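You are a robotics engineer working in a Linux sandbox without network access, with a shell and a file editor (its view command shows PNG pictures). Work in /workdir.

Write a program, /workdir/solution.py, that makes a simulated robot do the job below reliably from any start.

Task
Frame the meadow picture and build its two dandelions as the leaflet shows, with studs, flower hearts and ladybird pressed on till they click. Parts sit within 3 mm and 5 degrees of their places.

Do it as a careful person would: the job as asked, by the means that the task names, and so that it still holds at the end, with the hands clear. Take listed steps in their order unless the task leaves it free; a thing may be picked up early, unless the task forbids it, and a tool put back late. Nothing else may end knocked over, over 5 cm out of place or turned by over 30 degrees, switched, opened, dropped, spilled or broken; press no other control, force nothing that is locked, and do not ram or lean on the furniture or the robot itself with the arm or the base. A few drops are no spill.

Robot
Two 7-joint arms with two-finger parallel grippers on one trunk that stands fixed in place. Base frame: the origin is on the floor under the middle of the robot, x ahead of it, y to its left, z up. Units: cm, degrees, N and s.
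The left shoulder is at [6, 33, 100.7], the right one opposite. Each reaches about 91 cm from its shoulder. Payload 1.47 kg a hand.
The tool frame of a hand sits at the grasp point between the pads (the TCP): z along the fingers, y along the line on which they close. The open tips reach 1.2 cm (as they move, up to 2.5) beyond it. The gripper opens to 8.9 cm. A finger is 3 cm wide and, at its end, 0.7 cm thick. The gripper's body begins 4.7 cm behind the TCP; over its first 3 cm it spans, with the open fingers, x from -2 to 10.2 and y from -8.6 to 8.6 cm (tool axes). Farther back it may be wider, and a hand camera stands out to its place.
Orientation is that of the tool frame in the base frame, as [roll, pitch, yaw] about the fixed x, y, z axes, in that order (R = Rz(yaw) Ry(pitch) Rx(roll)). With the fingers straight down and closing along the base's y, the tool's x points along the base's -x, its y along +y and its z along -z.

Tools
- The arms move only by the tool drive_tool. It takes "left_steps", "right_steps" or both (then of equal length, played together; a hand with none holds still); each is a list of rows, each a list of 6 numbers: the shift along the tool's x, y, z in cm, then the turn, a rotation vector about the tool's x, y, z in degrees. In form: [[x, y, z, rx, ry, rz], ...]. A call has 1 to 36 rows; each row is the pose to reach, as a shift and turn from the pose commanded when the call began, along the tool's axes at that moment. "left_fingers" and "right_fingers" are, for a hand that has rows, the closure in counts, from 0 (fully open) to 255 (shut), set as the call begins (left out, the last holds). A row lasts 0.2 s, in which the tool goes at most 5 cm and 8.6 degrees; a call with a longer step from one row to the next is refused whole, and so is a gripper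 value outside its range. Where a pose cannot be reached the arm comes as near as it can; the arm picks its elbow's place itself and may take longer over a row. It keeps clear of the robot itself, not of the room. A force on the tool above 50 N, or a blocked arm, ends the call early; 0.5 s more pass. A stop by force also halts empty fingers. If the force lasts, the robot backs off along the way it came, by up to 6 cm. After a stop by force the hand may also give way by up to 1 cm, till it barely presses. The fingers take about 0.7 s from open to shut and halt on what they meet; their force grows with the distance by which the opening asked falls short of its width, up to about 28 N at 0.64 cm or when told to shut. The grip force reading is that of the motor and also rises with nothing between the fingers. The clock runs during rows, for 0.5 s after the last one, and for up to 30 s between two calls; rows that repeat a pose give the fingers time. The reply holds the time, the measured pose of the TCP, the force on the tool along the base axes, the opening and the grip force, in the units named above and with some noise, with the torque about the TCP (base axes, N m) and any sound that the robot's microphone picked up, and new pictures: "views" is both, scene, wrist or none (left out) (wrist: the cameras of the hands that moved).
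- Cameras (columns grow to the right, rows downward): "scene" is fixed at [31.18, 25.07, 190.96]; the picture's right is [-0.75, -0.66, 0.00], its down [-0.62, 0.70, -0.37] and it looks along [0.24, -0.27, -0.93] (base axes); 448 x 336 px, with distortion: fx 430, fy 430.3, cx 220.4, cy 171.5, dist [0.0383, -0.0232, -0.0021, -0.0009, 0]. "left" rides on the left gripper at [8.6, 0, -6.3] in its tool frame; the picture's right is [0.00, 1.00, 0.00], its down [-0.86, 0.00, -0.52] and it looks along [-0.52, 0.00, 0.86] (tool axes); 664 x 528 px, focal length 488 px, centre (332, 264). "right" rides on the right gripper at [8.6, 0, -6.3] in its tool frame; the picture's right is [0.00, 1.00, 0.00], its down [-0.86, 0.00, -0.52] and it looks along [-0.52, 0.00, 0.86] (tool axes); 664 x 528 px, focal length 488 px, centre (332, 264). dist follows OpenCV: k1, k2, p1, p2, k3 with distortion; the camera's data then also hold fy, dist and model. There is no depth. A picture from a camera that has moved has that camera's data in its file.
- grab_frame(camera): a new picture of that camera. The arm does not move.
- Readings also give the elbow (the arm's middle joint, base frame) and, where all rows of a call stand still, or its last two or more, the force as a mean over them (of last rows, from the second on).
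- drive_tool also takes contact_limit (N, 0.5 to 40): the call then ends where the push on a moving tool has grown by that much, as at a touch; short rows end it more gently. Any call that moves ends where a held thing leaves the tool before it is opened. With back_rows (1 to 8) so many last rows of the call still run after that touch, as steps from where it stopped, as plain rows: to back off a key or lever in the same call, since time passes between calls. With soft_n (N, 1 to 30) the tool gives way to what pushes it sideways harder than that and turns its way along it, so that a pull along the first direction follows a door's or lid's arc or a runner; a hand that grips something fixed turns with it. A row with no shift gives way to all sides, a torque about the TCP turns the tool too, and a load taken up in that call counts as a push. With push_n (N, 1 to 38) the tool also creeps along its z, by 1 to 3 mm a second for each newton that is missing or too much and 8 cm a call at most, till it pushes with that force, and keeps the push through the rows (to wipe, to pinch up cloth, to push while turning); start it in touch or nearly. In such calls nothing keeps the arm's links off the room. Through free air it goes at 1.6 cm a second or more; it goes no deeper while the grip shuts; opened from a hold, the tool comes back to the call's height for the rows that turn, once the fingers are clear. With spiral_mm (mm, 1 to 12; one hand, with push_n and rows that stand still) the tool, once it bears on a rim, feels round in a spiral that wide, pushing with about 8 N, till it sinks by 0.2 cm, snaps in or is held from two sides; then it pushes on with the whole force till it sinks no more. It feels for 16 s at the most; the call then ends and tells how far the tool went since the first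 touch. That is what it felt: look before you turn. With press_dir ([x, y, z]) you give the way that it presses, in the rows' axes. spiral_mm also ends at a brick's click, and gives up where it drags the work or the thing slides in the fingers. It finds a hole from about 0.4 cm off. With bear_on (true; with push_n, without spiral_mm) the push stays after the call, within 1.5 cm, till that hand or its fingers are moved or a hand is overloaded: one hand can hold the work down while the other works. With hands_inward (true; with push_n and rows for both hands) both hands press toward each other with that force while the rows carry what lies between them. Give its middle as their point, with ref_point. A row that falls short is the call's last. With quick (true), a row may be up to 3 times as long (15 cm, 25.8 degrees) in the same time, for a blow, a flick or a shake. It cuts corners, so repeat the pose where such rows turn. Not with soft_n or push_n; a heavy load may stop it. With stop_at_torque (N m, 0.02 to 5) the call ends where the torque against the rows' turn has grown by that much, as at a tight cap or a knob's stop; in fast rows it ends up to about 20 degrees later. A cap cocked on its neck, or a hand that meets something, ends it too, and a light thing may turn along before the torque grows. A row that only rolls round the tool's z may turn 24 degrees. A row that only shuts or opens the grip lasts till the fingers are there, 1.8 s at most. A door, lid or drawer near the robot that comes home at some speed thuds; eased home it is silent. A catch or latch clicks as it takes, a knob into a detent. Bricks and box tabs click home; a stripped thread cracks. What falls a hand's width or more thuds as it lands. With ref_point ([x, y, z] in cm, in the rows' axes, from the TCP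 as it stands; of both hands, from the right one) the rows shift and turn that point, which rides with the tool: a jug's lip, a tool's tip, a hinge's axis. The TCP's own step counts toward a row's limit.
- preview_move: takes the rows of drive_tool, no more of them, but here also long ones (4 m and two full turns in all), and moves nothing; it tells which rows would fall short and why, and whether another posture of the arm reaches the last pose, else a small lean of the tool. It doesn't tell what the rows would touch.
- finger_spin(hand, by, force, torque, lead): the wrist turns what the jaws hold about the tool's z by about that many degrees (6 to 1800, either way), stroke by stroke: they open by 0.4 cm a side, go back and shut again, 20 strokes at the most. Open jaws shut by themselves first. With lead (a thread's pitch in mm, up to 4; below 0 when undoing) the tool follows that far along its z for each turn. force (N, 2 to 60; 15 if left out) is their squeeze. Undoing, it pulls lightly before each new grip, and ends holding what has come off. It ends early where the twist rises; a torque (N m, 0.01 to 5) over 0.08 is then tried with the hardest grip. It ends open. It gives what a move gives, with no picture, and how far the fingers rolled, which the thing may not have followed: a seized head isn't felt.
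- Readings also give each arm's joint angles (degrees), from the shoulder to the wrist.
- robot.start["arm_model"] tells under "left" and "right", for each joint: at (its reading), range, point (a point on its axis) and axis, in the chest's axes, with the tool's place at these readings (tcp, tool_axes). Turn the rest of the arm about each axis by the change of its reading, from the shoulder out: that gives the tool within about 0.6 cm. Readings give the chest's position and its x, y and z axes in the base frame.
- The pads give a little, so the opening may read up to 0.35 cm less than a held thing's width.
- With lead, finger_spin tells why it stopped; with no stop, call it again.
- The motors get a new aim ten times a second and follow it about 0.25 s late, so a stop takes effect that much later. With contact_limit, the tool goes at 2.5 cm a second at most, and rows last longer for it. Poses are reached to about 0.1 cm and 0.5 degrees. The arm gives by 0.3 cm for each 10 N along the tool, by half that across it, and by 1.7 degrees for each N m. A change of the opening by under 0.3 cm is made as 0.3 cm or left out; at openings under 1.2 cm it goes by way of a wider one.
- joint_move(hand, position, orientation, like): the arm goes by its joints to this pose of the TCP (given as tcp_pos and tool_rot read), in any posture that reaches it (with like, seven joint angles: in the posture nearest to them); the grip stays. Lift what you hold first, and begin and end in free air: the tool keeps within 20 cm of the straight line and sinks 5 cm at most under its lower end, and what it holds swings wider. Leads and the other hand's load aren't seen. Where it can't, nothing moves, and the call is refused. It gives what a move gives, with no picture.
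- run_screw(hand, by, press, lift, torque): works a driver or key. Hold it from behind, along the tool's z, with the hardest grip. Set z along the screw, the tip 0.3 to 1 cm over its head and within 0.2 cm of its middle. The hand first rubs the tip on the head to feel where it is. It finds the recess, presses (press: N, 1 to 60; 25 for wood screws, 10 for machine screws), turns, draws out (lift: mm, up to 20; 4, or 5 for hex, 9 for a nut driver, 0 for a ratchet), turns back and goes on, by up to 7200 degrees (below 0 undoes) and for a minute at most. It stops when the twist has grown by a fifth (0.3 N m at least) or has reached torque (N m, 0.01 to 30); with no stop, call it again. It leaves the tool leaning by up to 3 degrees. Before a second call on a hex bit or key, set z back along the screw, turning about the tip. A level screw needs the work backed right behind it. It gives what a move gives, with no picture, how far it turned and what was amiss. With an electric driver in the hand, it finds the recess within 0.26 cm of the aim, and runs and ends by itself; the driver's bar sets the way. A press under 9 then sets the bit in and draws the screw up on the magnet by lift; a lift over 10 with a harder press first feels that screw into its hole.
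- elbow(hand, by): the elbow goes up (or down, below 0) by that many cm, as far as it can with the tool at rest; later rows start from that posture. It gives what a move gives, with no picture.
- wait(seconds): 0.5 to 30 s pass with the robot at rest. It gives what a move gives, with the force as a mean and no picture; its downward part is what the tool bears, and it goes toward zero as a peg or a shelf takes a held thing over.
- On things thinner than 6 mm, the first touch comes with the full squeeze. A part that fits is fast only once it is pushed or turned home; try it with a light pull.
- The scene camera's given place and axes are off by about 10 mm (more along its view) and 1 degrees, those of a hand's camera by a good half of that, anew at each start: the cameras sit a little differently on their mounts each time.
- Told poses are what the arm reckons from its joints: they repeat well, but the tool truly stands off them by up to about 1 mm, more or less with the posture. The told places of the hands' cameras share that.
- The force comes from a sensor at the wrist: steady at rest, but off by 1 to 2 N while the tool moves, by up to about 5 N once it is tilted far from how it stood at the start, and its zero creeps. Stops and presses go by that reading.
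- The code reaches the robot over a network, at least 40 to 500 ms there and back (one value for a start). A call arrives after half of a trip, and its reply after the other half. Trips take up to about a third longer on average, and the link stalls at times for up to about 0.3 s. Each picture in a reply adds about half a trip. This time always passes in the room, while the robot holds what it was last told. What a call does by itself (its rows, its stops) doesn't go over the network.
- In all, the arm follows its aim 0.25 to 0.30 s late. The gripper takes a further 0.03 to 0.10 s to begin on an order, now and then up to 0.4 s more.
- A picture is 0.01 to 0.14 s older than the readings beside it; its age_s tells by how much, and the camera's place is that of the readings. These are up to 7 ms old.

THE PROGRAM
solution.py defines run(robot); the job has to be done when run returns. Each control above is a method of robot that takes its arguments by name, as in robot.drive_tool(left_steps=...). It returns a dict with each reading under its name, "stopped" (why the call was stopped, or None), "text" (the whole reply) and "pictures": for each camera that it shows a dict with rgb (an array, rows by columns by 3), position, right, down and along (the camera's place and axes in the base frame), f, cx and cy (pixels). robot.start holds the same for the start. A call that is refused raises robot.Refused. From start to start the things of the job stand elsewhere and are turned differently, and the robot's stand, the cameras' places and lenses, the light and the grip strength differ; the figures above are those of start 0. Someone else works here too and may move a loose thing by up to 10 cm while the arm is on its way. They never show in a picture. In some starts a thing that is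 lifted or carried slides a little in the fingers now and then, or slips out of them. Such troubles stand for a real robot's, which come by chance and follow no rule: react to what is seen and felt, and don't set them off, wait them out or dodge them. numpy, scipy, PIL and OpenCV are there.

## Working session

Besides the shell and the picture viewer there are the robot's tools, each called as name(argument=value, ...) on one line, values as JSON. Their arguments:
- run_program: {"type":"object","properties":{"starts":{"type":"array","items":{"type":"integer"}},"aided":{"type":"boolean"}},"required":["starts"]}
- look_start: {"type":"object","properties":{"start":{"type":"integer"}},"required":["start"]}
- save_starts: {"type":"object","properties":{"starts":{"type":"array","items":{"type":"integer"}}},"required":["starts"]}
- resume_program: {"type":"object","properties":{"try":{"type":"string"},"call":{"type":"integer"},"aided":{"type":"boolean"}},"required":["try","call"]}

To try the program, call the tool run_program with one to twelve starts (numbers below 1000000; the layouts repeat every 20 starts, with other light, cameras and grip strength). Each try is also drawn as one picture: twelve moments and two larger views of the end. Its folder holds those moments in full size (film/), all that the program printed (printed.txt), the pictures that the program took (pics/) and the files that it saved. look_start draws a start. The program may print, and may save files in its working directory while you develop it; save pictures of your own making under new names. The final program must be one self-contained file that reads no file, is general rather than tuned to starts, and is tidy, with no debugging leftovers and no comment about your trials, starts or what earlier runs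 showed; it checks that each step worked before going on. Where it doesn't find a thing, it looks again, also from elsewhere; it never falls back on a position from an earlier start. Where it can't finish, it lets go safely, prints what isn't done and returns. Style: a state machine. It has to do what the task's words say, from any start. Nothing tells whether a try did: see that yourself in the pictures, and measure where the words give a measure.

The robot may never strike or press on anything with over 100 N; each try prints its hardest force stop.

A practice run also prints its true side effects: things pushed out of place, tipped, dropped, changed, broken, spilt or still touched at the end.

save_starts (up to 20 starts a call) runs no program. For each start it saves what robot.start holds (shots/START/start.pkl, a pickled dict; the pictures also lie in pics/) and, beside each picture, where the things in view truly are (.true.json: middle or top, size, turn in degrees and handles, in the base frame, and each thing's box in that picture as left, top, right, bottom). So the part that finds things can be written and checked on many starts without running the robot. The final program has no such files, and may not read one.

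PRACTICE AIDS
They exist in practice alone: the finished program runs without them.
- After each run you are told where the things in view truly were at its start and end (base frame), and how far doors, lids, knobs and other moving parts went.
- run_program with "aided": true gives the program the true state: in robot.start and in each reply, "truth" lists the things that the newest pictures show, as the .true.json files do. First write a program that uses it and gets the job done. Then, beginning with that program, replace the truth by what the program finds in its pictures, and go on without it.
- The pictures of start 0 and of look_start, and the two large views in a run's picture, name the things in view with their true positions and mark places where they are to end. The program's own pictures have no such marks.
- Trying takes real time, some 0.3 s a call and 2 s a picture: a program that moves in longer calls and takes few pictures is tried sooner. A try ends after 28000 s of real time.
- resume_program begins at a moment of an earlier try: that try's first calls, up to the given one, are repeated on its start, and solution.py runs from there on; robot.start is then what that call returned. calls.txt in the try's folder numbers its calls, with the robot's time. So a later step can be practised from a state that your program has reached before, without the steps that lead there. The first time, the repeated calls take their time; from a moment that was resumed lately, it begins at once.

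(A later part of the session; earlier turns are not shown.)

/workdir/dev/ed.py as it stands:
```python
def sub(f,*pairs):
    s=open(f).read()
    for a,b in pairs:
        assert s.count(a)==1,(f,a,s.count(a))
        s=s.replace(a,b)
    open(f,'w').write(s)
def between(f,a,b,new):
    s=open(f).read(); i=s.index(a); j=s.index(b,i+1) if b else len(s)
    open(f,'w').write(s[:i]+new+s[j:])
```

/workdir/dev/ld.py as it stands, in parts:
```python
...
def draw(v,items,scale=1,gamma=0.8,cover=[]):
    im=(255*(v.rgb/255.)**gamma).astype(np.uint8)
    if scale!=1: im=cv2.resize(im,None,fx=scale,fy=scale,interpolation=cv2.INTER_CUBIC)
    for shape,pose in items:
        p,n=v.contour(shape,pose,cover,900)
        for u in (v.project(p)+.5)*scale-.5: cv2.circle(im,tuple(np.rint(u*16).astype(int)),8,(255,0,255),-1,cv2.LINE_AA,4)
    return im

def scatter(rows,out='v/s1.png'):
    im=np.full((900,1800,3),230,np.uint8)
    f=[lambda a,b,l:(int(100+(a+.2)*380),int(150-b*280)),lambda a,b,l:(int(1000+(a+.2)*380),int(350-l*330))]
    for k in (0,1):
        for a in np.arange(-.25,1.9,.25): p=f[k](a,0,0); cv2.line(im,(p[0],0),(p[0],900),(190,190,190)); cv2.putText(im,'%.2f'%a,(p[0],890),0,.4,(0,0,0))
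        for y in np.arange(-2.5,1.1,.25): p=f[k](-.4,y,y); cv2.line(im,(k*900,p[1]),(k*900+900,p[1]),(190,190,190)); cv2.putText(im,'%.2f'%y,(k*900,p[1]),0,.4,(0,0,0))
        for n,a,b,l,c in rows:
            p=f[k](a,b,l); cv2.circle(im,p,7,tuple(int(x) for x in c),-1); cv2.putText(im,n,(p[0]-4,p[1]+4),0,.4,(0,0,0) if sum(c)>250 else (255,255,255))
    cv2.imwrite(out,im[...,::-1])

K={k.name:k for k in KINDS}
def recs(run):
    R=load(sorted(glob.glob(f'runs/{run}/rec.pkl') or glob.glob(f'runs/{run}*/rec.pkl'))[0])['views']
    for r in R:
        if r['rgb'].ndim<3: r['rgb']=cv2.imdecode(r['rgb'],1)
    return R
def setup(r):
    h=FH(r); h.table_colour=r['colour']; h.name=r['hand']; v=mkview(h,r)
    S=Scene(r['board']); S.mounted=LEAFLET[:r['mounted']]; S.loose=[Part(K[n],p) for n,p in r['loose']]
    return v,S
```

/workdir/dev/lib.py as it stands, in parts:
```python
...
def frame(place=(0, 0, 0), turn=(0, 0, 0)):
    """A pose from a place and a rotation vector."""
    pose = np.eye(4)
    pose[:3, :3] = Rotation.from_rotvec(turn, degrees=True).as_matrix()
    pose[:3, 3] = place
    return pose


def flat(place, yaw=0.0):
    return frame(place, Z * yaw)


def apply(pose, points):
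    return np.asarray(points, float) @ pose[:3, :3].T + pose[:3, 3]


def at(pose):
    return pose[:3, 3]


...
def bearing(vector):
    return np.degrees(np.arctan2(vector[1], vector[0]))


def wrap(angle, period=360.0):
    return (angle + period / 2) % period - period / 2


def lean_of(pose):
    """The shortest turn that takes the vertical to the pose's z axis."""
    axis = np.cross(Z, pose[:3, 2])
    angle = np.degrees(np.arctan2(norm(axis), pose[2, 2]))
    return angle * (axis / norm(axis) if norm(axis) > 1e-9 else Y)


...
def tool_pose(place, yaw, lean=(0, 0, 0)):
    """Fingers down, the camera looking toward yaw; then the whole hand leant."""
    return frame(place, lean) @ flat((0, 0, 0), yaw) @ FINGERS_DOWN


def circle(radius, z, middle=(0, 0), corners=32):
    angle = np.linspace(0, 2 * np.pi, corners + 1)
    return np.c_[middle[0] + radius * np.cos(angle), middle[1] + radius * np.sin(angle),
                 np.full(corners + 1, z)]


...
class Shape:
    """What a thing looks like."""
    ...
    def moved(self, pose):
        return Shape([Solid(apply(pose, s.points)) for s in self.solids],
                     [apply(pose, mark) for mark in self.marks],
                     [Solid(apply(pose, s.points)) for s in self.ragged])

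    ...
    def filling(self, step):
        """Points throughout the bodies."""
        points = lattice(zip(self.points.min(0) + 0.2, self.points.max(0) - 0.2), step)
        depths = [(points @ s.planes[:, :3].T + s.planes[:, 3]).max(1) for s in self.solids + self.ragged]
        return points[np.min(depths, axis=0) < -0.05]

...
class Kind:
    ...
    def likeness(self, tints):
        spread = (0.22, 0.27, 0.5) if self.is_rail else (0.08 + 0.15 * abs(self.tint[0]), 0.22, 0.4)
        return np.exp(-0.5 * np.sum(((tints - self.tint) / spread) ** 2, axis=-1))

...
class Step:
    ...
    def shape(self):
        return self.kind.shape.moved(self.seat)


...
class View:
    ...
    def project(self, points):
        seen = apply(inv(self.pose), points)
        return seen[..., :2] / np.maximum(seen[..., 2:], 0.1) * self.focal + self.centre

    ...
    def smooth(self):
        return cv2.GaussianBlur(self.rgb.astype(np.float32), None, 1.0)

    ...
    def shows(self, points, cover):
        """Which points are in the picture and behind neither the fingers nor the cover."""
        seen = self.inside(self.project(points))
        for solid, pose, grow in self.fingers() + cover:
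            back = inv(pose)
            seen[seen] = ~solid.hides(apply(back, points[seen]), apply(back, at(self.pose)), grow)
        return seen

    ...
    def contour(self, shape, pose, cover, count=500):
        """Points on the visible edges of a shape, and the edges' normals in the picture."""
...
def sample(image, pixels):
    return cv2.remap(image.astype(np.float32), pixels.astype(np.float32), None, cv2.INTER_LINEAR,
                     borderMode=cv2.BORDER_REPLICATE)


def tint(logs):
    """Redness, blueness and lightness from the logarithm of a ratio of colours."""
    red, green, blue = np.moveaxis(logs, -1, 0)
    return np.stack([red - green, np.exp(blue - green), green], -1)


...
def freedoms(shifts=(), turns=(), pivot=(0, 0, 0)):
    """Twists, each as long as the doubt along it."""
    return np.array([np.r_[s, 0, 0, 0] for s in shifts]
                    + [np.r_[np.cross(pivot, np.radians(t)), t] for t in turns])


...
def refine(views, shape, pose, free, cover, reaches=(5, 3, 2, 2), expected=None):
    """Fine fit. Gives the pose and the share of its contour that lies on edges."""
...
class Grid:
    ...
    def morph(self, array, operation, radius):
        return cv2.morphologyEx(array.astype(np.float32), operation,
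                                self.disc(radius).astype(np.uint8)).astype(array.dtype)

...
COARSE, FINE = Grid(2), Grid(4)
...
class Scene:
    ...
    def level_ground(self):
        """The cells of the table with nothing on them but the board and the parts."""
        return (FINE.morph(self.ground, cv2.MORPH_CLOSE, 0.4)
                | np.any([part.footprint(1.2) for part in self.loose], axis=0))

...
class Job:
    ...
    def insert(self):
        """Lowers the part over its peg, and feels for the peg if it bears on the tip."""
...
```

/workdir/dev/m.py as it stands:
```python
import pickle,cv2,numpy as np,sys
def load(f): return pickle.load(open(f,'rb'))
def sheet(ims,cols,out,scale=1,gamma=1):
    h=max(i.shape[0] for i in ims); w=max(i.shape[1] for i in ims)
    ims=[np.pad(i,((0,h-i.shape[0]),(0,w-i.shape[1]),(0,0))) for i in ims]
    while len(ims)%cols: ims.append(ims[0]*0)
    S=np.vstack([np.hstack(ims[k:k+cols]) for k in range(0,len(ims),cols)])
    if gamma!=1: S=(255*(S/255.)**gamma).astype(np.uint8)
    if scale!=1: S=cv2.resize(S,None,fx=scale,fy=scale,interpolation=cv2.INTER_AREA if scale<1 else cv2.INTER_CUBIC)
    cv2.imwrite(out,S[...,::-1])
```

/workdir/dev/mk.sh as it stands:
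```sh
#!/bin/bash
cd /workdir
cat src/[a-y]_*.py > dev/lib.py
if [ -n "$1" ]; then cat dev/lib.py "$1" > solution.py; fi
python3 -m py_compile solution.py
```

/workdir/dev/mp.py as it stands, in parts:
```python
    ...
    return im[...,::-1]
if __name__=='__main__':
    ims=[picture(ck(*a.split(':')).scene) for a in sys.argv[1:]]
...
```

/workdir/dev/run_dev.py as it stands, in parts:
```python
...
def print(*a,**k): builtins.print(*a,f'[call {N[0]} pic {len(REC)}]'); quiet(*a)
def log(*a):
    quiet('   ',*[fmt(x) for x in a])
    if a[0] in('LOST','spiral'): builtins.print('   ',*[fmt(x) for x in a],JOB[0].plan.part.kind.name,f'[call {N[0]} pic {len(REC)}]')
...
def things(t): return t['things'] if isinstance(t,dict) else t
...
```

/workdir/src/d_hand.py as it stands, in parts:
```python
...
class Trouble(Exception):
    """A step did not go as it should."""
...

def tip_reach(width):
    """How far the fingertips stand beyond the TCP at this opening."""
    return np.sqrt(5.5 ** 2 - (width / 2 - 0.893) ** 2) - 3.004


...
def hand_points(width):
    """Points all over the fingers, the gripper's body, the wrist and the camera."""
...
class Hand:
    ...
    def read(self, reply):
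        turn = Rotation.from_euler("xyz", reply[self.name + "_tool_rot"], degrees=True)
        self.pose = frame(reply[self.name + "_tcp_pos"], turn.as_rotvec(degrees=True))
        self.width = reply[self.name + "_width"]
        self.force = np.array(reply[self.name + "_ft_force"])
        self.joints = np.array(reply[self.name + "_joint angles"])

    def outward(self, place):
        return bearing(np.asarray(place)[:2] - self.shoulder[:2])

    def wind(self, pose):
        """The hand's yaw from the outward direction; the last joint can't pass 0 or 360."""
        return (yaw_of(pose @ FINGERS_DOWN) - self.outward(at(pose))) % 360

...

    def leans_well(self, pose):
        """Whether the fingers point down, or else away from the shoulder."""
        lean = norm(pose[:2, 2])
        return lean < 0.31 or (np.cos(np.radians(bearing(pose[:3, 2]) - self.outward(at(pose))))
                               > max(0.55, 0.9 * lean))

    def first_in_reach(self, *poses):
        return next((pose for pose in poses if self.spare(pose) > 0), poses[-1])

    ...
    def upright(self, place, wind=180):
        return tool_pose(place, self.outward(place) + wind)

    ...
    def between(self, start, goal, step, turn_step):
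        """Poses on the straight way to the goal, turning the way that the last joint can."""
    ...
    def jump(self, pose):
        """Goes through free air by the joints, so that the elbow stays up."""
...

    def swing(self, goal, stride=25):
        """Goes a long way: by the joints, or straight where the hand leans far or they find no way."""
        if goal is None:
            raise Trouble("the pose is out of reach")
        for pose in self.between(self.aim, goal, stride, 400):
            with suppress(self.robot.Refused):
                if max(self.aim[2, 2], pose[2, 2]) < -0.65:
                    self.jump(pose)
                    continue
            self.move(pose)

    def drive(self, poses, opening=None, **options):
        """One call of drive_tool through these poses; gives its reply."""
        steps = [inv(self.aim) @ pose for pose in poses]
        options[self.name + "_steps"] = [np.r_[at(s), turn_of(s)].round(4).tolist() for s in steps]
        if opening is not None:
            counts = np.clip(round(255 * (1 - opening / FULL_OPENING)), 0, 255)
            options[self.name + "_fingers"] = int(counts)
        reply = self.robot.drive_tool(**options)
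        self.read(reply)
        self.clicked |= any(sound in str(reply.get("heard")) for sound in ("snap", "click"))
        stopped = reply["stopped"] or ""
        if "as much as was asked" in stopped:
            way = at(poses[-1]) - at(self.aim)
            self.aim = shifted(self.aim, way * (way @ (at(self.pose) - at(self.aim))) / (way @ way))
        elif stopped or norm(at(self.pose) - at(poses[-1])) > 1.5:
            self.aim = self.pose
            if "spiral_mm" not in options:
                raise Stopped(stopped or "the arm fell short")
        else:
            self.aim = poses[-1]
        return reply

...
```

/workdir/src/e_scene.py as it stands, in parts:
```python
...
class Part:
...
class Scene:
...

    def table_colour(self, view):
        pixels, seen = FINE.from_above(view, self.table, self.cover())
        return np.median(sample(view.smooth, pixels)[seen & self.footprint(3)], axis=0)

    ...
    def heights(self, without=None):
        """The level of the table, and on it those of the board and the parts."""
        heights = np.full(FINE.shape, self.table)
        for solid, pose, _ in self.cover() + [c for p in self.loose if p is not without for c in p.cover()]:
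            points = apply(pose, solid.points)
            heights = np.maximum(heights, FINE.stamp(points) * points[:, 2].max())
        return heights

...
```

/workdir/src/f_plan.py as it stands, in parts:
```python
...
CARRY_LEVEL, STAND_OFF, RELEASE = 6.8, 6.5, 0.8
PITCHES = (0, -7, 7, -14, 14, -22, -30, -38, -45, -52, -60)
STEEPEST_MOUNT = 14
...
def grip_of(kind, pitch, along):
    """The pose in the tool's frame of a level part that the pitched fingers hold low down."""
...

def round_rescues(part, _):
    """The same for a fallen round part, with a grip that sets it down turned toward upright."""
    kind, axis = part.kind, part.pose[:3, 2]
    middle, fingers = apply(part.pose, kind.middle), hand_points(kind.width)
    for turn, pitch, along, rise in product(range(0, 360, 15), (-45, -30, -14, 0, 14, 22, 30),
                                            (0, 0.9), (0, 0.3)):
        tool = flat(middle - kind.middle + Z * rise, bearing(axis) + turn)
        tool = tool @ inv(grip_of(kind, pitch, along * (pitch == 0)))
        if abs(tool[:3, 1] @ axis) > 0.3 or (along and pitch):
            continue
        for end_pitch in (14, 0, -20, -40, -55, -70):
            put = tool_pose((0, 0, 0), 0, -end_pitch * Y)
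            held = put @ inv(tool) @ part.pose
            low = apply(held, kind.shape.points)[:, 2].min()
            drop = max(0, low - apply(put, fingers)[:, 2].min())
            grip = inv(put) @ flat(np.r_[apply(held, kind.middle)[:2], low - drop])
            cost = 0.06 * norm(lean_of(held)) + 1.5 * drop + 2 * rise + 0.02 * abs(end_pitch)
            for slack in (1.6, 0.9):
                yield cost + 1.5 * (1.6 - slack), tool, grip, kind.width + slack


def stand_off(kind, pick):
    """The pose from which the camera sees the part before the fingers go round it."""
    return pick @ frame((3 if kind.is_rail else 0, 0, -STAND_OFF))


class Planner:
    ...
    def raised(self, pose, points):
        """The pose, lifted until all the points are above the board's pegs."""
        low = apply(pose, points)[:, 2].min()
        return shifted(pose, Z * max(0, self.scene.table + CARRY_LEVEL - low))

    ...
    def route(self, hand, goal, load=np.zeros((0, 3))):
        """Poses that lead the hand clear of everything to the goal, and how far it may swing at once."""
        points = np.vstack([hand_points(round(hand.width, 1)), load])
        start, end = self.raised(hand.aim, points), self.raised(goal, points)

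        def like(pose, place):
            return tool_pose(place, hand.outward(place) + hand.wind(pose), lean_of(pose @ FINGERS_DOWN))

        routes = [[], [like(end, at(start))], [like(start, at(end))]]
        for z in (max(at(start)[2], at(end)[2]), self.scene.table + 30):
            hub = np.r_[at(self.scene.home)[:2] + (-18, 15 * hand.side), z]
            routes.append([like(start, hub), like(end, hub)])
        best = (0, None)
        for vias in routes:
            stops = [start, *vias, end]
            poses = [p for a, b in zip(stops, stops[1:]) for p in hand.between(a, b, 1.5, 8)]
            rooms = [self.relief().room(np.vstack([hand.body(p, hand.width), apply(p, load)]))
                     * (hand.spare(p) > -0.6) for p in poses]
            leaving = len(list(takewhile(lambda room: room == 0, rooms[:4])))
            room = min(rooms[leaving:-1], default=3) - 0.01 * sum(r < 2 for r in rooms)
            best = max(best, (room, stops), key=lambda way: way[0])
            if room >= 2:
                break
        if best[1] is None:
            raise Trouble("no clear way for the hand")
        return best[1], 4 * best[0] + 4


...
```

```bash
cd /workdir; python3 - <<'P'
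import sys; sys.path.insert(0,'dev')
from ed import *
between('src/d_hand.py',"    def swing(self, goal, stride=25):","    def drive(self, poses",'''    def swing(self, goal, stride=25):
        """Goes a long way in several jumps."""
        if goal is None:
            raise Trouble("the pose is out of reach")
        for pose in self.between(self.aim, goal, stride, 25 if steep(self.aim) or steep(goal) else 400):
            self.jump(pose)

''')
between('src/d_hand.py',"    def leans_well(self, pose):","    def first_in_reach",'''    def leans_well(self, pose):
        """Leaning fingers have to point outward, and steep ones aside, to keep the wrist high."""
        aside = abs(wrap(bearing(pose[:3, 2]) - self.outward(at(pose))))
        return 42 < aside < 95 if steep(pose) else aside < 55 or pose[2, 2] < -0.95

''')
sub('src/d_hand.py',("def tip_reach(width):",'''def steep(pose):
    return pose[2, 2] > -0.58


def tip_reach(width):'''))
sub('src/f_plan.py',(", -52, -60)",", -52)"),
("""        start, end = self.raised(hand.aim, points), self.raised(goal, points)
""","""        first, last = self.raised(hand.aim, points), self.raised(goal, points)
        start, end = (self.raised(hand.upright(at(pose), hand.wind(pose)), points) if steep(pose) else pose
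                      for pose in (first, last))
"""),
("            stops = [start, *vias, end]\n","            stops = [first] * steep(first) + [start, *vias, end] + [last] * steep(last)\n"))
sub('src/d_hand.py',("    return pose[2, 2] > -0.58","    return bool(pose[2, 2] > -0.58)"))
between('src/f_plan.py',"def round_rescues(part, _):","def stand_off",'''def round_rescues(part, _):
    """The same for a fallen round part, with a grip that sets it down turned toward upright."""
    kind, axis = part.kind, part.pose[:3, 2]
    middle, fingers = apply(part.pose, kind.middle), hand_points(kind.width)
    tips_over = max(35, part.tilt - (55 if kind.clicks else 87))
    grips = [grip_of(kind, pitch, 0) for pitch in (-45, -30, -14, 0, 14, 22, 30)]
    grips += [grip_of(kind, 0, along) for along in (-0.9, 0.9)]
    for turn, grip, rise in product(range(0, 360, 15), grips, (0, 0.3)):
        tool = flat(middle - kind.middle + Z * rise, bearing(axis) + turn) @ inv(grip)
        if 0.3 < abs(tool[:3, 1] @ axis) < (0.9 if kind.clicks else 2):
            continue
        for pitch in (14, 0, -14, -30, -45, -58, -70):
            put = tool_pose((0, 0, 0), 0, -pitch * Y)
            held = put @ inv(tool) @ part.pose
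            low, tilt = apply(held, kind.shape.points)[:, 2].min(), norm(lean_of(held))
            drop = max(0, low - apply(put, fingers)[:, 2].min())
            rest = flat(np.r_[apply(held, kind.middle)[:2], low - drop])
            cost = (0.06 * tilt if tilt < tips_over else 15) + 1.5 * drop + 2 * rise + 0.02 * abs(pitch)
            for slack in (1.6, 0.9):
                yield cost + 1.5 * (1.6 - slack), tool, inv(put) @ rest, kind.width + slack


''')
open('src/ee_fallen.py','w').write('''

# ---------------------------------------------------------------- fallen parts

UNKNOWN = 0.3    # the evidence where a picture can't tell


def evidence(view, kind, cover):
    """How much each pixel speaks for the part, beyond what known things explain."""
    like = kind.likeness(view.tints) ** 0.3
    shown = like.astype(np.float32)
    for piece in cover:
        mask = view.mask([piece], 2)
        usual = np.median(like[mask]) if mask.any() else 0
        shown[mask] = like[mask] * (1 - usual) + UNKNOWN * usual
    shown[view.mask(view.fingers(), 6)] = UNKNOWN
    return cv2.copyMakeBorder(shown, 1, 1, 1, 1, cv2.BORDER_CONSTANT, value=UNKNOWN)


def spot_fallen(views, kind, scene, around, radius):
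    """The pose near a place in which the part best fills patches of its colour in all views; or None."""
    cover = scene.cover() + [piece for part in scene.loose for piece in part.cover()]
    shown = [evidence(view, kind, cover) for view in views]
    heights, table = scene.heights(), FINE.morph(scene.level_ground(), cv2.MORPH_CLOSE, 2)
    points = kind.shape.filling(0.9 if kind.is_rail else kind.width / 6) - kind.middle
    chance = np.random.default_rng(len(views))
    points = chance.permutation(points)[:70]
    places = FINE.xy[table & (norm(FINE.xy - around[:2], axis=2) < radius)]
    places = places[chance.integers(len(places), size=20000)]
    middles = np.c_[places, FINE.read(heights, places) + chance.uniform(0.4, 1.8, len(places))]
    turns = Rotation.from_rotvec(np.outer(chance.uniform(0, np.pi, len(places)), Z))
    for spread in (1, 0.8, 0.6, 0.4, 0.3, 0.2, 0.1, 0.05, 0):
        filled = middles[:, None] + points @ turns.inv().as_matrix()
        scores = np.mean([sample(image, view.project(filled) + 1) for view, image in zip(views, shown)], (0, 2))
        scores -= np.clip(FINE.read(heights, filled) - filled[..., 2], 0, 0.5).mean(1) * 2
        best = np.argsort(-scores)[:40]
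        pose, score = frame(middles[best[0]], turns[best[0]].as_rotvec(degrees=True)), scores[best[0]]
        middles, turns = np.tile(middles[best], (60, 1)), turns[np.tile(best, 60)]
        noise = spread * chance.normal(size=(2, len(middles), 3)) * (np.arange(len(middles)) >= 40)[:, None]
        middles = middles + noise[0] * (0.8 if kind.is_rail else 0.5)
        turns = turns * Rotation.from_rotvec(noise[1] * ((0.6, 0.08, 0.1) if kind.is_rail else 0.6))
    log("fallen", score, at(pose), norm(lean_of(pose)))
    return pose @ frame(-kind.middle), score
''')
P
dev/mk.sh dev/run_dev.py; grep SAMPLE runs/029_start15/printed.txt runs/027_start14/printed.txt | cut -c1-130; cat runs/024_start14/printed.txt | cut -c1-220 | head -30
```

```text
runs/029_start15/printed.txt:SAMPLE short rail 3 short frame rail [44.1, -23.0, 75.3] tilt 90 yaw -90.0 [call 122 pic 8]
runs/029_start15/printed.txt:SAMPLE long rail 10 long frame rail [43.9, 51.0, 75.3] tilt 90 yaw -90.0 [call 173 pic 15]
runs/029_start15/printed.txt:SAMPLE brown heart 18 flower heart [46.3, 20.7, 75.0] tilt 90 yaw -118.0 [call 250 pic 23]
runs/029_start15/printed.txt:SAMPLE stud 25 corner stud [66.1, -23.6, 74.7] tilt 180 yaw 105.0 [call 283 pic 30]
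runs/029_start15/printed.txt:SAMPLE orange small ring 32 small petal ring [56.4, 23.3, 74.4] tilt 0 yaw 165.0 [call 332 pic 37]
runs/027_start14/printed.txt:SAMPLE stud 0 corner stud [40.2, -8.9, 74.7] tilt 180 yaw 167.0 [call 210 pic 5]
runs/027_start14/printed.txt:SAMPLE yellow wide ring 5 wide petal ring [70.2, 25.4, 76.4] tilt 90 yaw 105.0 [call 248 pic 10]
runs/027_start14/printed.txt:SAMPLE white wide ring 10 wide petal ring [43.3, 38.6, 74.4] tilt 0 yaw 133.0 [call 270 pic 15]
runs/027_start14/printed.txt:SAMPLE orange small ring 15 small petal ring [74.0, 38.3, 74.4] tilt 0 yaw -61.0 [call 298 pic 20]
runs/027_start14/printed.txt:SAMPLE grey small ring 20 small petal ring [70.2, 43.8, 74.4] tilt 0 yaw -130.0 [call 324 pic 25]
runs/027_start14/printed.txt:SAMPLE yellow heart 25 flower heart [60.0, 18.9, 74.7] tilt 180 yaw -74.0 [call 351 pic 30]
runs/027_start14/printed.txt:SAMPLE ladybird 30 flower heart [60.0, 18.9, 74.7] tilt 180 yaw -74.0 [call 390 pic 35]
white wide ring u 0.6 below [1.94, -2.26, 1.0] [] [call 200 pic 3]
stud u -0.2 below [7.85, 12.59, 1.0] [('corner stud', '[7.78, 12.62, 3.68]', 0)] [call 218 pic 6]
stud u 0.5 below [-9.25, -10.9, 1.0] [('corner stud', '[-9.42, -10.48, 3.98]', 28)] [call 235 pic 9]
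no plan orange small ring [call 235 pic 9]
calyx u 0.9 below [1.31, 5.32, 1.0] [('calyx', '[0.88, 5.52, 4.28]', 58)] [call 253 pic 12]
ladybird u -0.4 below [-3.57, -8.51, 1.0] [] [call 271 pic 15]
yellow heart u -0.8 below [0.25, 5.93, 1.0] [] [call 287 pic 18]
brown heart u 0.2 below [2.49, -2.74, 1.0] [] [call 306 pic 21]
calyx u 0.1 below [0.07, -1.62, 1.0] [('calyx', '[-0.92, 5.22, 2.08]', 0), ('calyx', '[-2.22, -0.08, 2.08]', 0)] [call 325 pic 24]
stud u 0.7 below [8.32, -11.92, 1.0] [('corner stud', '[-9.42, -10.48, 3.98]', 28), ('corner stud', '[9.18, -14.48, 0.88]', 86)] [call 349 pic 27]
stud u 0.7 below [-8.99, 11.5, 1.0] [('corner stud', '[-9.42, -10.48, 3.98]', 28), ('corner stud', '[-13.32, 10.62, 0.78]', 135), ('corner stud', '[9.18, -14.48, 0.88]', 86)] [call 368 pic 30]
grey small ring u 0.5 below [1.89, -2.3, 1.0] [] [call 393 pic 33]
yellow wide ring u 0.4 below [1.05, 5.61, 1.0] [] [call 410 pic 36]
END calls 410 pics 36 t 979.9 real 303 [call 410 pic 36]
```

```bash
cd /workdir; head -8 runs/029_start15/printed.txt | cut -c1-250; cat > dev/t32.py <<'P'
from ld import *
import lib
S_=[('027_start14',0,'stud',180),('027_start14',5,'yellow wide ring',90),('027_start14',10,'white wide ring',0),('027_start14',15,'orange small ring',0),('027_start14',20,'grey small ring',0),('027_start14',25,'yellow heart',180),
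('029_start15',3,'short rail',90),('029_start15',10,'long rail',90),('029_start15',18,'brown heart',90),('029_start15',25,'stud',180),('029_start15',32,'orange small ring',0)]
cache_={}
def get(run,i,n=5):
    if run not in cache_: cache_[run]=(recs(run),load(f'runs/{run}/rec.pkl')['ground'])
    R,g=cache_[run]; vs=[setup(r)[0] for r in R[i:i+n]]; S=setup(R[i])[1]; S.ground=g
    return vs,S
def aim(v,z=74):
    d=v.pose[:3,:3]@[0,-.06,1]; return at(v.pose)+d*(z-at(v.pose)[2])/d[2]
def tile(v,kind,pose,txt,half=None):
    im=draw(v,[(Shape(kind.shape.solids+kind.shape.ragged,kind.shape.marks),pose)],gamma=.8); c=np.rint(v.project(apply(pose,kind.middle))).astype(int); h=half or int(14*kind.length**.8+45)
    h=min(h,260); c=c.clip(h,v.size-h); im=cv2.resize(im[c[1]-h:c[1]+h,c[0]-h:c[0]+h],(260,260),interpolation=cv2.INTER_AREA)
    cv2.putText(im,txt,(3,14),0,.45,(0,255,255),1); return im
def sheet_(ims,n=6):
    while len(ims)%n: ims.append(ims[0]*0)
    cv2.imwrite('v/s1.png',np.vstack([np.hstack(ims[i:i+n]) for i in range(0,len(ims),n)])[...,::-1])
if __name__=='__main__':
    ims=[]
    for run,i,name,tilt in S_:
        vs,S=get(run,i); kind=K[name]; t=time.time()
        p,s=spot_fallen(vs[:2],kind,S,aim(vs[0]),30); t1=time.time()-t
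        q,s2=spot_fallen(vs[2:],kind,S,apply(p,kind.middle),3)
        print(name,tilt,'%.2f'%s,apply(p,kind.middle).round(1),'%.2f'%s2,apply(q,kind.middle).round(1),'tilt %.0f'%norm(lean_of(q)),'%.1fs %.1f'%(t1,time.time()-t))
        ims+=[tile(v,kind,q,name) for v in vs[2:]]
    sheet_(ims)
P
python3 dev/t32.py
```

```text
short rail right lean 0 cost 0.2 False 0.1s [call 72 pic 1]
trouble the fingers met something at the short rail [call 77 pic 1]
short rail right lean 0 cost 0.3 False 0.1s [call 83 pic 2]
SET_ASIDE | call 104 pic 3 t 283  [call 104 pic 3]
SAMPLE short rail 3 short frame rail [44.1, -23.0, 75.3] tilt 90 yaw -90.0 [call 122 pic 8]
long rail right lean 0 cost 0.6 False 0.1s [call 131 pic 9]
SET_ASIDE | call 150 pic 10 t 401  [call 150 pic 10]
SAMPLE long rail 10 long frame rail [43.9, 51.0, 75.3] tilt 90 yaw -90.0 [call 173 pic 15]Traceback (most recent call last):
  File "/workdir/dev/t32.py", line 23, in <module>
    p,s=spot_fallen(vs[:2],kind,S,aim(vs[0]),30); t1=time.time()-t
        ^^^^^^^^^^^
NameError: name 'spot_fallen' is not defined. Did you mean: 'spot_rails'?
```

View /workdir/v/s1.png

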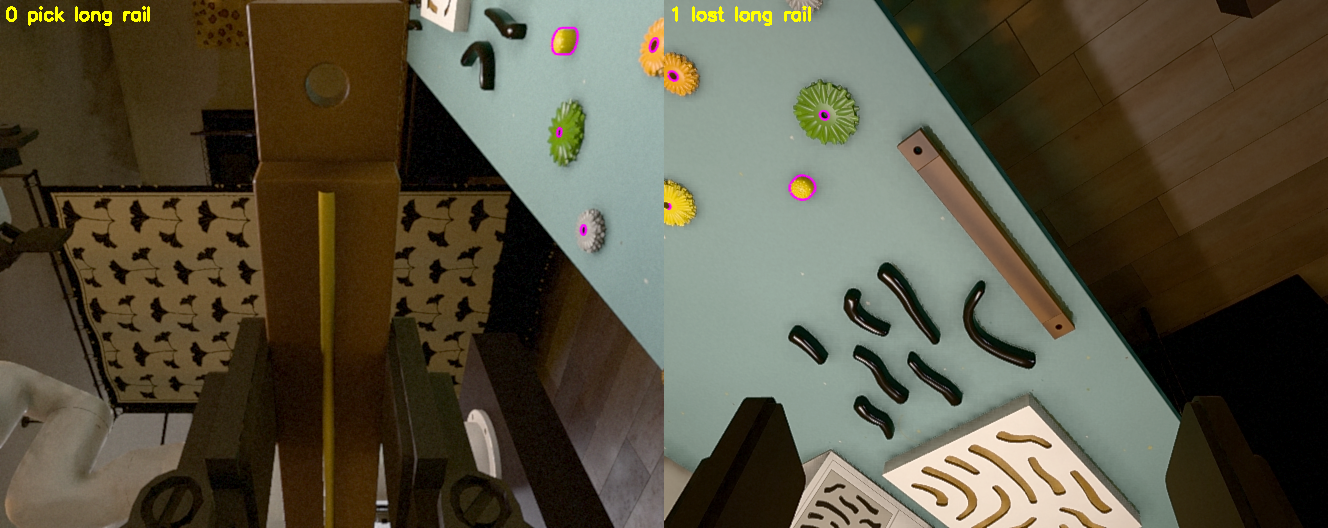

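```bash
cd /workdir; mv src/ee_fallen.py src/e_z_fallen.py; dev/mk.sh dev/run_dev.py; python3 dev/t32.py
```

```text
stud 180 0.53 [40.2 -9.  74.8] 0.82 [40.2 -9.  75.3] tilt 38 0.8s 1.6
yellow wide ring 90 0.80 [70.2 25.5 76.3] 0.85 [70.2 25.5 76.5] tilt 91 0.5s 1.3
white wide ring 0 0.96 [43.4 38.8 74.7] 0.94 [43.2 38.7 74.4] tilt 3 0.5s 1.1
orange small ring 0 0.87 [74.4 38.3 75.4] 0.91 [74.  38.3 74.8] tilt 1 0.7s 1.6
grey small ring 0 1.00 [83.4 65.6 75.3] 0.39 [82.  61.4 75.1] tilt 31 0.6s 1.3
yellow heart 180 0.81 [60.  19.  75.3] 0.90 [60.1 18.9 75.4] tilt 36 0.6s 1.5
short rail 90 0.87 [ 44.  -23.1  76.1] 0.84 [ 44.2 -23.2  75.8] tilt 93 0.6s 1.4
long rail 90 0.86 [44.1 50.8 76. ] 0.84 [44.  51.1 75.6] tilt 92 0.7s 1.5
brown heart 90 0.84 [46.3 20.7 75.1] 0.83 [46.3 20.6 75.1] tilt 81 0.6s 1.5
stud 180 0.94 [ 66.1 -23.7  75.2] 0.76 [ 66.1 -23.7  75.2] tilt 32 0.6s 1.3
orange small ring 0 0.93 [56.5 23.2 74.7] 0.88 [56.4 23.3 74.8] tilt 1 0.6s 1.3
```

View /workdir/v/s1.png

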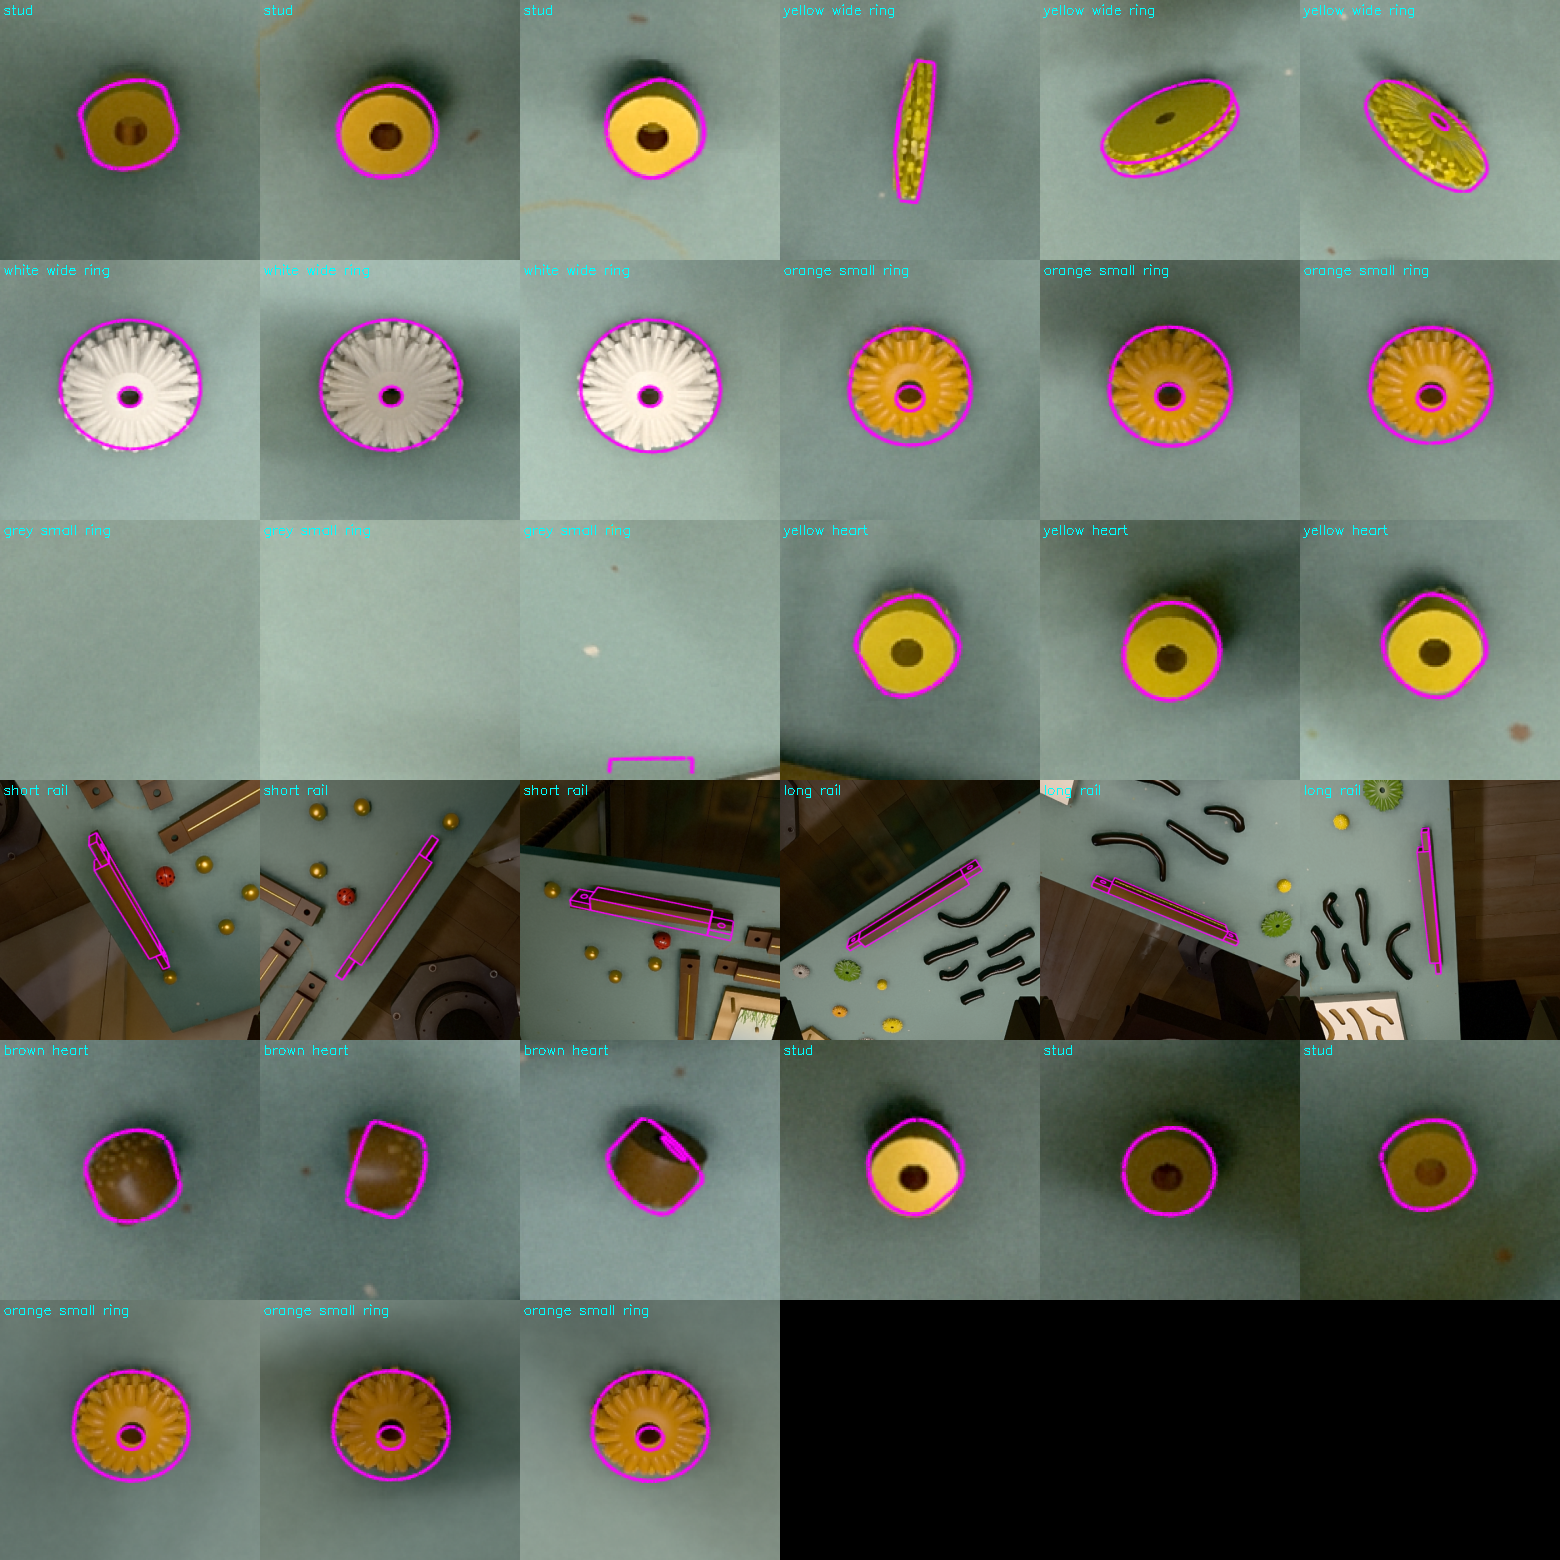

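```bash
cd /workdir; python3 - <<'P'
import sys; sys.path.insert(0,'dev')
from ed import *
open('src/e_z_fallen.py','w').write('''

# ---------------------------------------------------------------- fallen parts

UNKNOWN = 0.25    # the evidence where a picture can't tell


def evidence(view, kind, cover, distance):
    """How much each pixel speaks for the part, beyond its surroundings and the known things."""
    tints = view.tints.copy()
    tints[..., 2] = (tints[..., 2] + kind.tint[2]) / 2
    like = kind.likeness(tints).astype(np.float32) ** 0.3
    shown = like - 0.7 * cv2.blur(like, (round(2.6 * kind.width * view.focal / distance),) * 2)
    for piece in cover:
        mask = view.mask([piece], 2)
        usual = np.median(like[mask]) if mask.any() else 0
        shown[mask] = shown[mask] * (1 - usual) + UNKNOWN * usual
    shown[view.mask(view.fingers(), 6)] = UNKNOWN
    return cv2.copyMakeBorder(shown, 1, 1, 1, 1, cv2.BORDER_CONSTANT, value=UNKNOWN)


def spot_fallen(views, kind, scene, around, radius):
    """The part at rest near a place, as it best fills patches of its colour in all views; or None."""
    shown = [evidence(view, kind, scene.things(), norm(at(view.pose) - around)) for view in views]
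    heights, table = scene.heights(), FINE.morph(scene.level_ground(), cv2.MORPH_CLOSE, 2)
    chance = np.random.default_rng(0)
    points = chance.permutation(kind.shape.filling(min(0.7, kind.width / 6)))[:90] - kind.middle
    places = chance.choice(FINE.xy[table & (norm(FINE.xy - around[:2], axis=2) < radius)], 20000)
    middles = np.c_[places, FINE.read(heights, places) + chance.uniform(0.4, 1.8, len(places))]
    turns = Rotation.from_rotvec(np.outer(chance.uniform(0, np.pi, len(places)), Z))
    for spread in (1, 1, 0.8, 0.6, 0.4, 0.3, 0.2, 0.1, 0.05, 0):
        filled = middles[:, None] + points @ turns.inv().as_matrix()
        above = filled[..., 2] - FINE.read(heights, filled) - 0.2
        scores = np.mean([sample(image, view.project(filled) + 1).mean(1)
                          for view, image in zip(views, shown)], axis=0)
        scores -= 2 * np.clip(-above, 0, 0.5).mean(1) + 0.1 * np.clip(above.min(1), 0, 3)
        best = np.tile(np.argsort(-scores)[:40], 60)
        noise = spread * chance.normal(size=(2, len(best), 3)) * (np.arange(len(best)) >= 40)[:, None]
        middles = middles[best] + noise[0] * (0.8 if kind.is_rail else 0.5)
        turns = turns[best] * Rotation.from_rotvec(noise[1] * ((0.6, 0.08, 0.1) if kind.is_rail else 0.6))
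    pose = frame(middles[0], turns[0].as_rotvec(degrees=True)) @ frame(-kind.middle)
    log("fallen", scores.max(), middles[0], norm(lean_of(pose)))
    return Part(kind, pose, fallen=True), scores.max()


def ribs(view, part, cover):
    """How much the face of a ring that the camera sees is ribbed; its underside is smooth."""
    kind, eye = part.kind, apply(inv(part.pose), at(view.pose))
    points = apply(part.pose, circle(0.3 * kind.width, kind.height * (eye[2] > 0), corners=180))
    shade = np.log(sample(view.smooth, view.project(points[None]))[0] + 8)
    ripple = shade - gaussian_filter1d(shade, 3, axis=0, mode="wrap")
    seen = view.shows(points, cover)
    return np.median(norm(ripple, axis=1)[seen]) if seen.mean() > 0.5 else 0


def which_way_up(views, part, cover):
    """The fallen part turned as the pictures show it."""
    kind, middle = part.kind, apply(part.pose, part.kind.middle)
    if kind.is_rail:
        length = part.pose[:3, 0]
        level = flat(middle, bearing(length)) @ frame(turn=Y * -np.degrees(np.arcsin(length[2])))
        guesses = [level @ frame(turn=X * roll) for roll in range(0, 360, 90)]
        spins = np.diag([4, 1.5, 1.5]) @ level[:3, :3].T
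    elif kind.clicks:
        guesses = [flat(middle, yaw) @ frame(turn=X * tilt) for tilt in range(0, 181, 45)
                   for yaw in range(0, 360, 40 if tilt % 180 else 360)]
        spins = 12 * np.eye(3)
    else:
        sides = {view: np.sign((at(view.pose) - middle) @ part.pose[:3, 2]) for view in views}
        view = max(views, key=lambda v: abs(v.pose[:3, 2] @ part.pose[:3, 2]))
        ribbed = np.median([ribs(v, part, cover) for v in views if sides[v] == sides[view]])
        log("ribs", [ribs(v, part, cover) for v in views])
        flip = frame(kind.middle, X * 180) @ frame(-kind.middle)
        return Part(kind, part.pose if (ribbed > 0.01) == (sides[view] > 0) else part.pose @ flip, fallen=True), ribbed
    shape = Shape(kind.shape.solids, kind.shape.marks).moved(frame(-kind.middle))
    free = freedoms(0.3 * np.eye(3), spins)
    fits = [refine(views, shape, guess, free, cover, (9, 6, 4, 3, 2)) for guess in guesses]
    pose, support = max(fits, key=lambda result: result[1])
    log("way", sorted([(round(s, 2), round(norm(lean_of(p)))) for p, s in fits])[::-1][:6])
    return Part(kind, pose @ frame(-kind.middle), fallen=True), support
''')
sub('src/e_scene.py',("""        for solid, pose, _ in self.cover() + [c for p in self.loose if p is not without for c in p.cover()]:
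""","""        for solid, pose, _ in self.things(without):
"""),
("""    def table_colour(self, view):
""","""    def things(self, without=None):
        return self.cover() + [piece for part in self.loose if part is not without for piece in part.cover()]

    def table_colour(self, view):
"""))
sub('dev/t32.py',("""        p,s=spot_fallen(vs[:2],kind,S,aim(vs[0]),30); t1=time.time()-t
        q,s2=spot_fallen(vs[2:],kind,S,apply(p,kind.middle),3)
        print(name,tilt,'%.2f'%s,apply(p,kind.middle).round(1),'%.2f'%s2,apply(q,kind.middle).round(1),'tilt %.0f'%norm(lean_of(q)),'%.1fs %.1f'%(t1,time.time()-t))
""","""        p,s=spot_fallen(vs[:2],kind,S,aim(vs[0]),30); p=p.pose; t1=time.time()-t
        q,s2=spot_fallen(vs[2:],kind,S,apply(p,kind.middle),3); z=apply(q.pose,kind.middle)[2]
        q,s3=which_way_up(vs[2:],q,S.things()); q=q.pose
        print(name,tilt,'%.2f'%s,apply(p,kind.middle).round(1),'%.2f %.1f %.3f'%(s2,z,s3),apply(q,kind.middle).round(1),'tilt %.0f'%norm(lean_of(q)),'%.1fs %.1f'%(t1,time.time()-t))
"""),("import lib\n","import lib\nlib.log=lambda *a: a[0] in('way','ribs') and print('      ',np.round(a[1],3).tolist())\n"))
P
dev/mk.sh dev/run_dev.py; python3 dev/t32.py
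```

```text
       [[0.85, 1.0], [0.82, 179.0], [0.71, 27.0], [0.66, 29.0], [0.63, 30.0], [0.63, 26.0]]
stud 180 0.51 [40.2 -8.9 75.1] 0.78 75.2 0.854 [40.2 -8.9 75.2] tilt 1 1.0s 4.3
       [0.007000000216066837, 0.026000000536441803, 0.04699999839067459]
yellow wide ring 90 0.82 [70.2 25.5 76.3] 0.85 76.4 0.017 [70.5 25.6 76.4] tilt 85 0.6s 1.4
       [0.035999998450279236, 0.03400000184774399, 0.027000000700354576]
white wide ring 0 0.57 [43.3 38.6 74.7] 0.58 74.8 0.034 [43.3 38.6 74.8] tilt 9 0.6s 1.6
       [0.1940000057220459, 0.19900000095367432, 0.20100000500679016]
orange small ring 0 0.79 [74.2 38.1 75.5] 0.85 74.6 0.199 [74.  38.3 74.6] tilt 4 0.5s 1.3
       [0.0430000014603138, 0.07000000029802322, 0.05000000074505806]
grey small ring 0 0.55 [70.4 43.7 75.3] 0.55 74.6 0.050 [70.2 43.7 74.6] tilt 7 0.6s 1.4
       [[0.93, 2.0], [0.9, 177.0], [0.78, 48.0], [0.76, 31.0], [0.74, 25.0], [0.73, 25.0]]
yellow heart 180 0.73 [59.9 19.  75.1] 0.83 75.3 0.931 [60.  18.9 75.2] tilt 2 0.7s 4.1
       [[0.94, 90.0], [0.82, 89.0], [0.51, 5.0], [0.46, 175.0]]
short rail 90 0.57 [ 44.1 -23.2  75.7] 0.55 75.3 0.939 [ 44.1 -23.1  75.3] tilt 90 0.8s 2.3
       [[0.99, 90.0], [0.87, 91.0], [0.63, 1.0], [0.59, 179.0]]
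long rail 90 0.54 [44.2 51.3 75.4] 0.56 75.5 0.986 [44.1 51.  75.3] tilt 90 0.9s 2.5
       [[0.91, 90.0], [0.64, 43.0], [0.62, 93.0], [0.6, 133.0], [0.56, 91.0], [0.54, 93.0]]
brown heart 90 0.76 [46.3 20.7 75.1] 0.76 75.2 0.909 [46.3 20.7 75. ] tilt 90 1.1s 4.6
       [[0.86, 2.0], [0.82, 180.0], [0.71, 47.0], [0.66, 43.0], [0.66, 30.0], [0.65, 48.0]]
stud 180 0.85 [ 66.1 -23.6  75.1] 0.72 75.0 0.865 [ 66.1 -23.6  75.1] tilt 2 1.0s 4.3
       [0.1120000034570694, 0.05999999865889549, 0.1589999943971634]
orange small ring 0 0.86 [56.5 23.3 74.6] 0.82 74.6 0.112 [56.4 23.3 74.6] tilt 5 0.7s 1.7
```

```bash
cd /workdir; python3 - <<'P'
import sys; sys.path.insert(0,'dev')
from ed import *
between('src/e_z_fallen.py',"def ribs(view",None,'''def ribs(view, part, cover):
    """How much more the shown face of a ring is shaded round its middle than outward."""
    kind, eye = part.kind, apply(inv(part.pose), at(view.pose))
    level = 0.8 if eye[2] > 0 else 0
    rows = np.array([circle(share * kind.width, level, corners=90) for share in (0.25, 0.3, 0.35)])
    outward = rows * (1, 1, 0) / norm(rows[..., :2], axis=2, keepdims=True)
    seen = view.shows(apply(part.pose, rows.reshape(-1, 3)), cover)

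    def change(step):
        ends = [sample(view.smooth, view.project(apply(part.pose, rows + k * step))).sum(2) for k in (-0.07, 0.07)]
        return np.abs(ends[1] - ends[0]).ravel()[seen]

    if seen.mean() < 0.5:
        return np.nan
    return np.median(change(np.cross(Z, outward))) / (np.median(change(outward)) + 0.5)


def ring_turned_up(views, part, cover):
    """The fallen ring with its ribbed face where the pictures show it; its underside is smooth."""
    sights = [(at(view.pose) - at(part.pose)) @ part.pose[:3, 2] / norm(at(view.pose) - at(part.pose))
              for view in views]
    best = max(sights, key=abs)
    ribbed = [ribs(view, part, cover) for view, sight in zip(views, sights) if sight / best > 0.7]
    log("ribs", ribbed)
    if (np.fmax.reduce(ribbed) < 1.3) == (best < 0):
        return part.pose
    return part.pose @ frame(part.kind.middle, X * 180) @ frame(-part.kind.middle)


def edges_turned_up(views, part, cover, heights):
    """Of the ways in which a rail or a cap can lie, the one whose edges the pictures show best."""
    kind, middle, length = part.kind, apply(part.pose, part.kind.middle), part.pose[:3, 0]
    if kind.is_rail:
        level = flat(middle, bearing(length)) @ frame(turn=Y * -np.degrees(np.arcsin(length[2])))
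        guesses = [level @ frame(turn=X * roll) for roll in range(0, 360, 90)]
        spins = np.diag([4, 1.5, 1.5]) @ level[:3, :3].T
    else:
        guesses = [flat(middle - Z * 0.2, yaw) @ frame(turn=X * tilt) for tilt in range(0, 181, 45)
                   for yaw in range(0, 360, 40 if tilt % 180 else 360)]
        spins = 12 * np.eye(3)
    shape = Shape(kind.shape.solids, kind.shape.marks).moved(frame(-kind.middle))
    free, fits = freedoms(0.3 * np.eye(3), spins), []
    for guess in guesses:
        pose, support = refine(views, shape, guess, free, cover, (9, 6, 4, 3, 2))
        shown = sum(len(view.contour(shape, pose, cover)[0]) for view in views)
        points = apply(pose, shape.points)
        gap = max(0, (points[:, 2] - FINE.read(heights, points)).min())
        fits.append(((support - 0.5 - 0.4 * gap) * shown, pose))
    log("way", sorted([(round(s), round(norm(lean_of(p)))) for s, p in fits])[::-1][:6])
    return max(fits, key=lambda result: result[0])[1] @ frame(-kind.middle)
''')
sub('dev/t32.py',("q,s3=which_way_up(vs[2:],q,S.things()); q=q.pose","s3=0; q=edges_turned_up(vs[2:],q,S.things(),S.heights()) if kind.shape.solids else ring_turned_up(vs[2:],q,S.things())"),("np.round(a[1],3).tolist()","np.round(np.array(a[1],float),2).tolist()"))
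P
dev/mk.sh dev/run_dev.py; python3 dev/t32.py
```

```text
       [[119.0, 179.0], [53.0, 1.0], [31.0, 29.0], [28.0, 33.0], [25.0, 131.0], [22.0, 43.0]]
stud 180 0.51 [40.2 -8.9 75.1] 0.78 75.2 0.000 [40.2 -8.9 74.8] tilt 179 1.0s 5.7
       [0.83]
yellow wide ring 90 0.82 [70.2 25.5 76.3] 0.85 76.4 0.000 [70.5 25.6 76.4] tilt 95 0.7s 1.9
       [2.42, 2.03, 2.34]
white wide ring 0 0.57 [43.3 38.6 74.7] 0.58 74.8 0.000 [43.3 38.6 74.8] tilt 9 1.0s 2.1
       [1.23, 1.15, 1.21]
orange small ring 0 0.79 [74.2 38.1 75.5] 0.85 74.6 0.000 [74.  38.3 74.6] tilt 176 1.0s 2.3
       [1.24, 1.39, 1.25]
grey small ring 0 0.55 [70.4 43.7 75.3] 0.55 74.6 0.000 [70.2 43.7 74.6] tilt 7 0.9s 2.1
       [[172.0, 178.0], [95.0, 46.0], [95.0, 2.0], [62.0, 36.0], [56.0, 28.0], [53.0, 38.0]]
yellow heart 180 0.73 [59.9 19.  75.1] 0.83 75.3 0.000 [60.  18.9 74.9] tilt 178 0.9s 4.7
       [[621.0, 90.0], [446.0, 89.0], [-129.0, 5.0], [-176.0, 175.0]]
short rail 90 0.57 [ 44.1 -23.2  75.7] 0.55 75.3 0.000 [ 44.1 -23.1  75.3] tilt 90 0.9s 2.5
       [[694.0, 90.0], [518.0, 91.0], [53.0, 1.0], [-12.0, 179.0]]
long rail 90 0.54 [44.2 51.3 75.4] 0.56 75.5 0.000 [44.1 51.  75.3] tilt 90 0.8s 2.4
       [[137.0, 90.0], [56.0, 42.0], [50.0, 134.0], [46.0, 93.0], [32.0, 29.0], [31.0, 41.0]]
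brown heart 90 0.76 [46.3 20.7 75.1] 0.76 75.2 0.000 [46.3 20.7 75. ] tilt 90 0.8s 4.2
       [[114.0, 180.0], [62.0, 3.0], [51.0, 48.0], [27.0, 48.0], [21.0, 43.0], [13.0, 134.0]]
stud 180 0.85 [ 66.1 -23.6  75.1] 0.72 75.0 0.000 [ 66.1 -23.6  74.8] tilt 180 0.8s 4.4
       [1.29, 1.32, 1.52]
orange small ring 0 0.86 [56.5 23.3 74.6] 0.82 74.6 0.000 [56.4 23.3 74.6] tilt 5 0.6s 1.4
```

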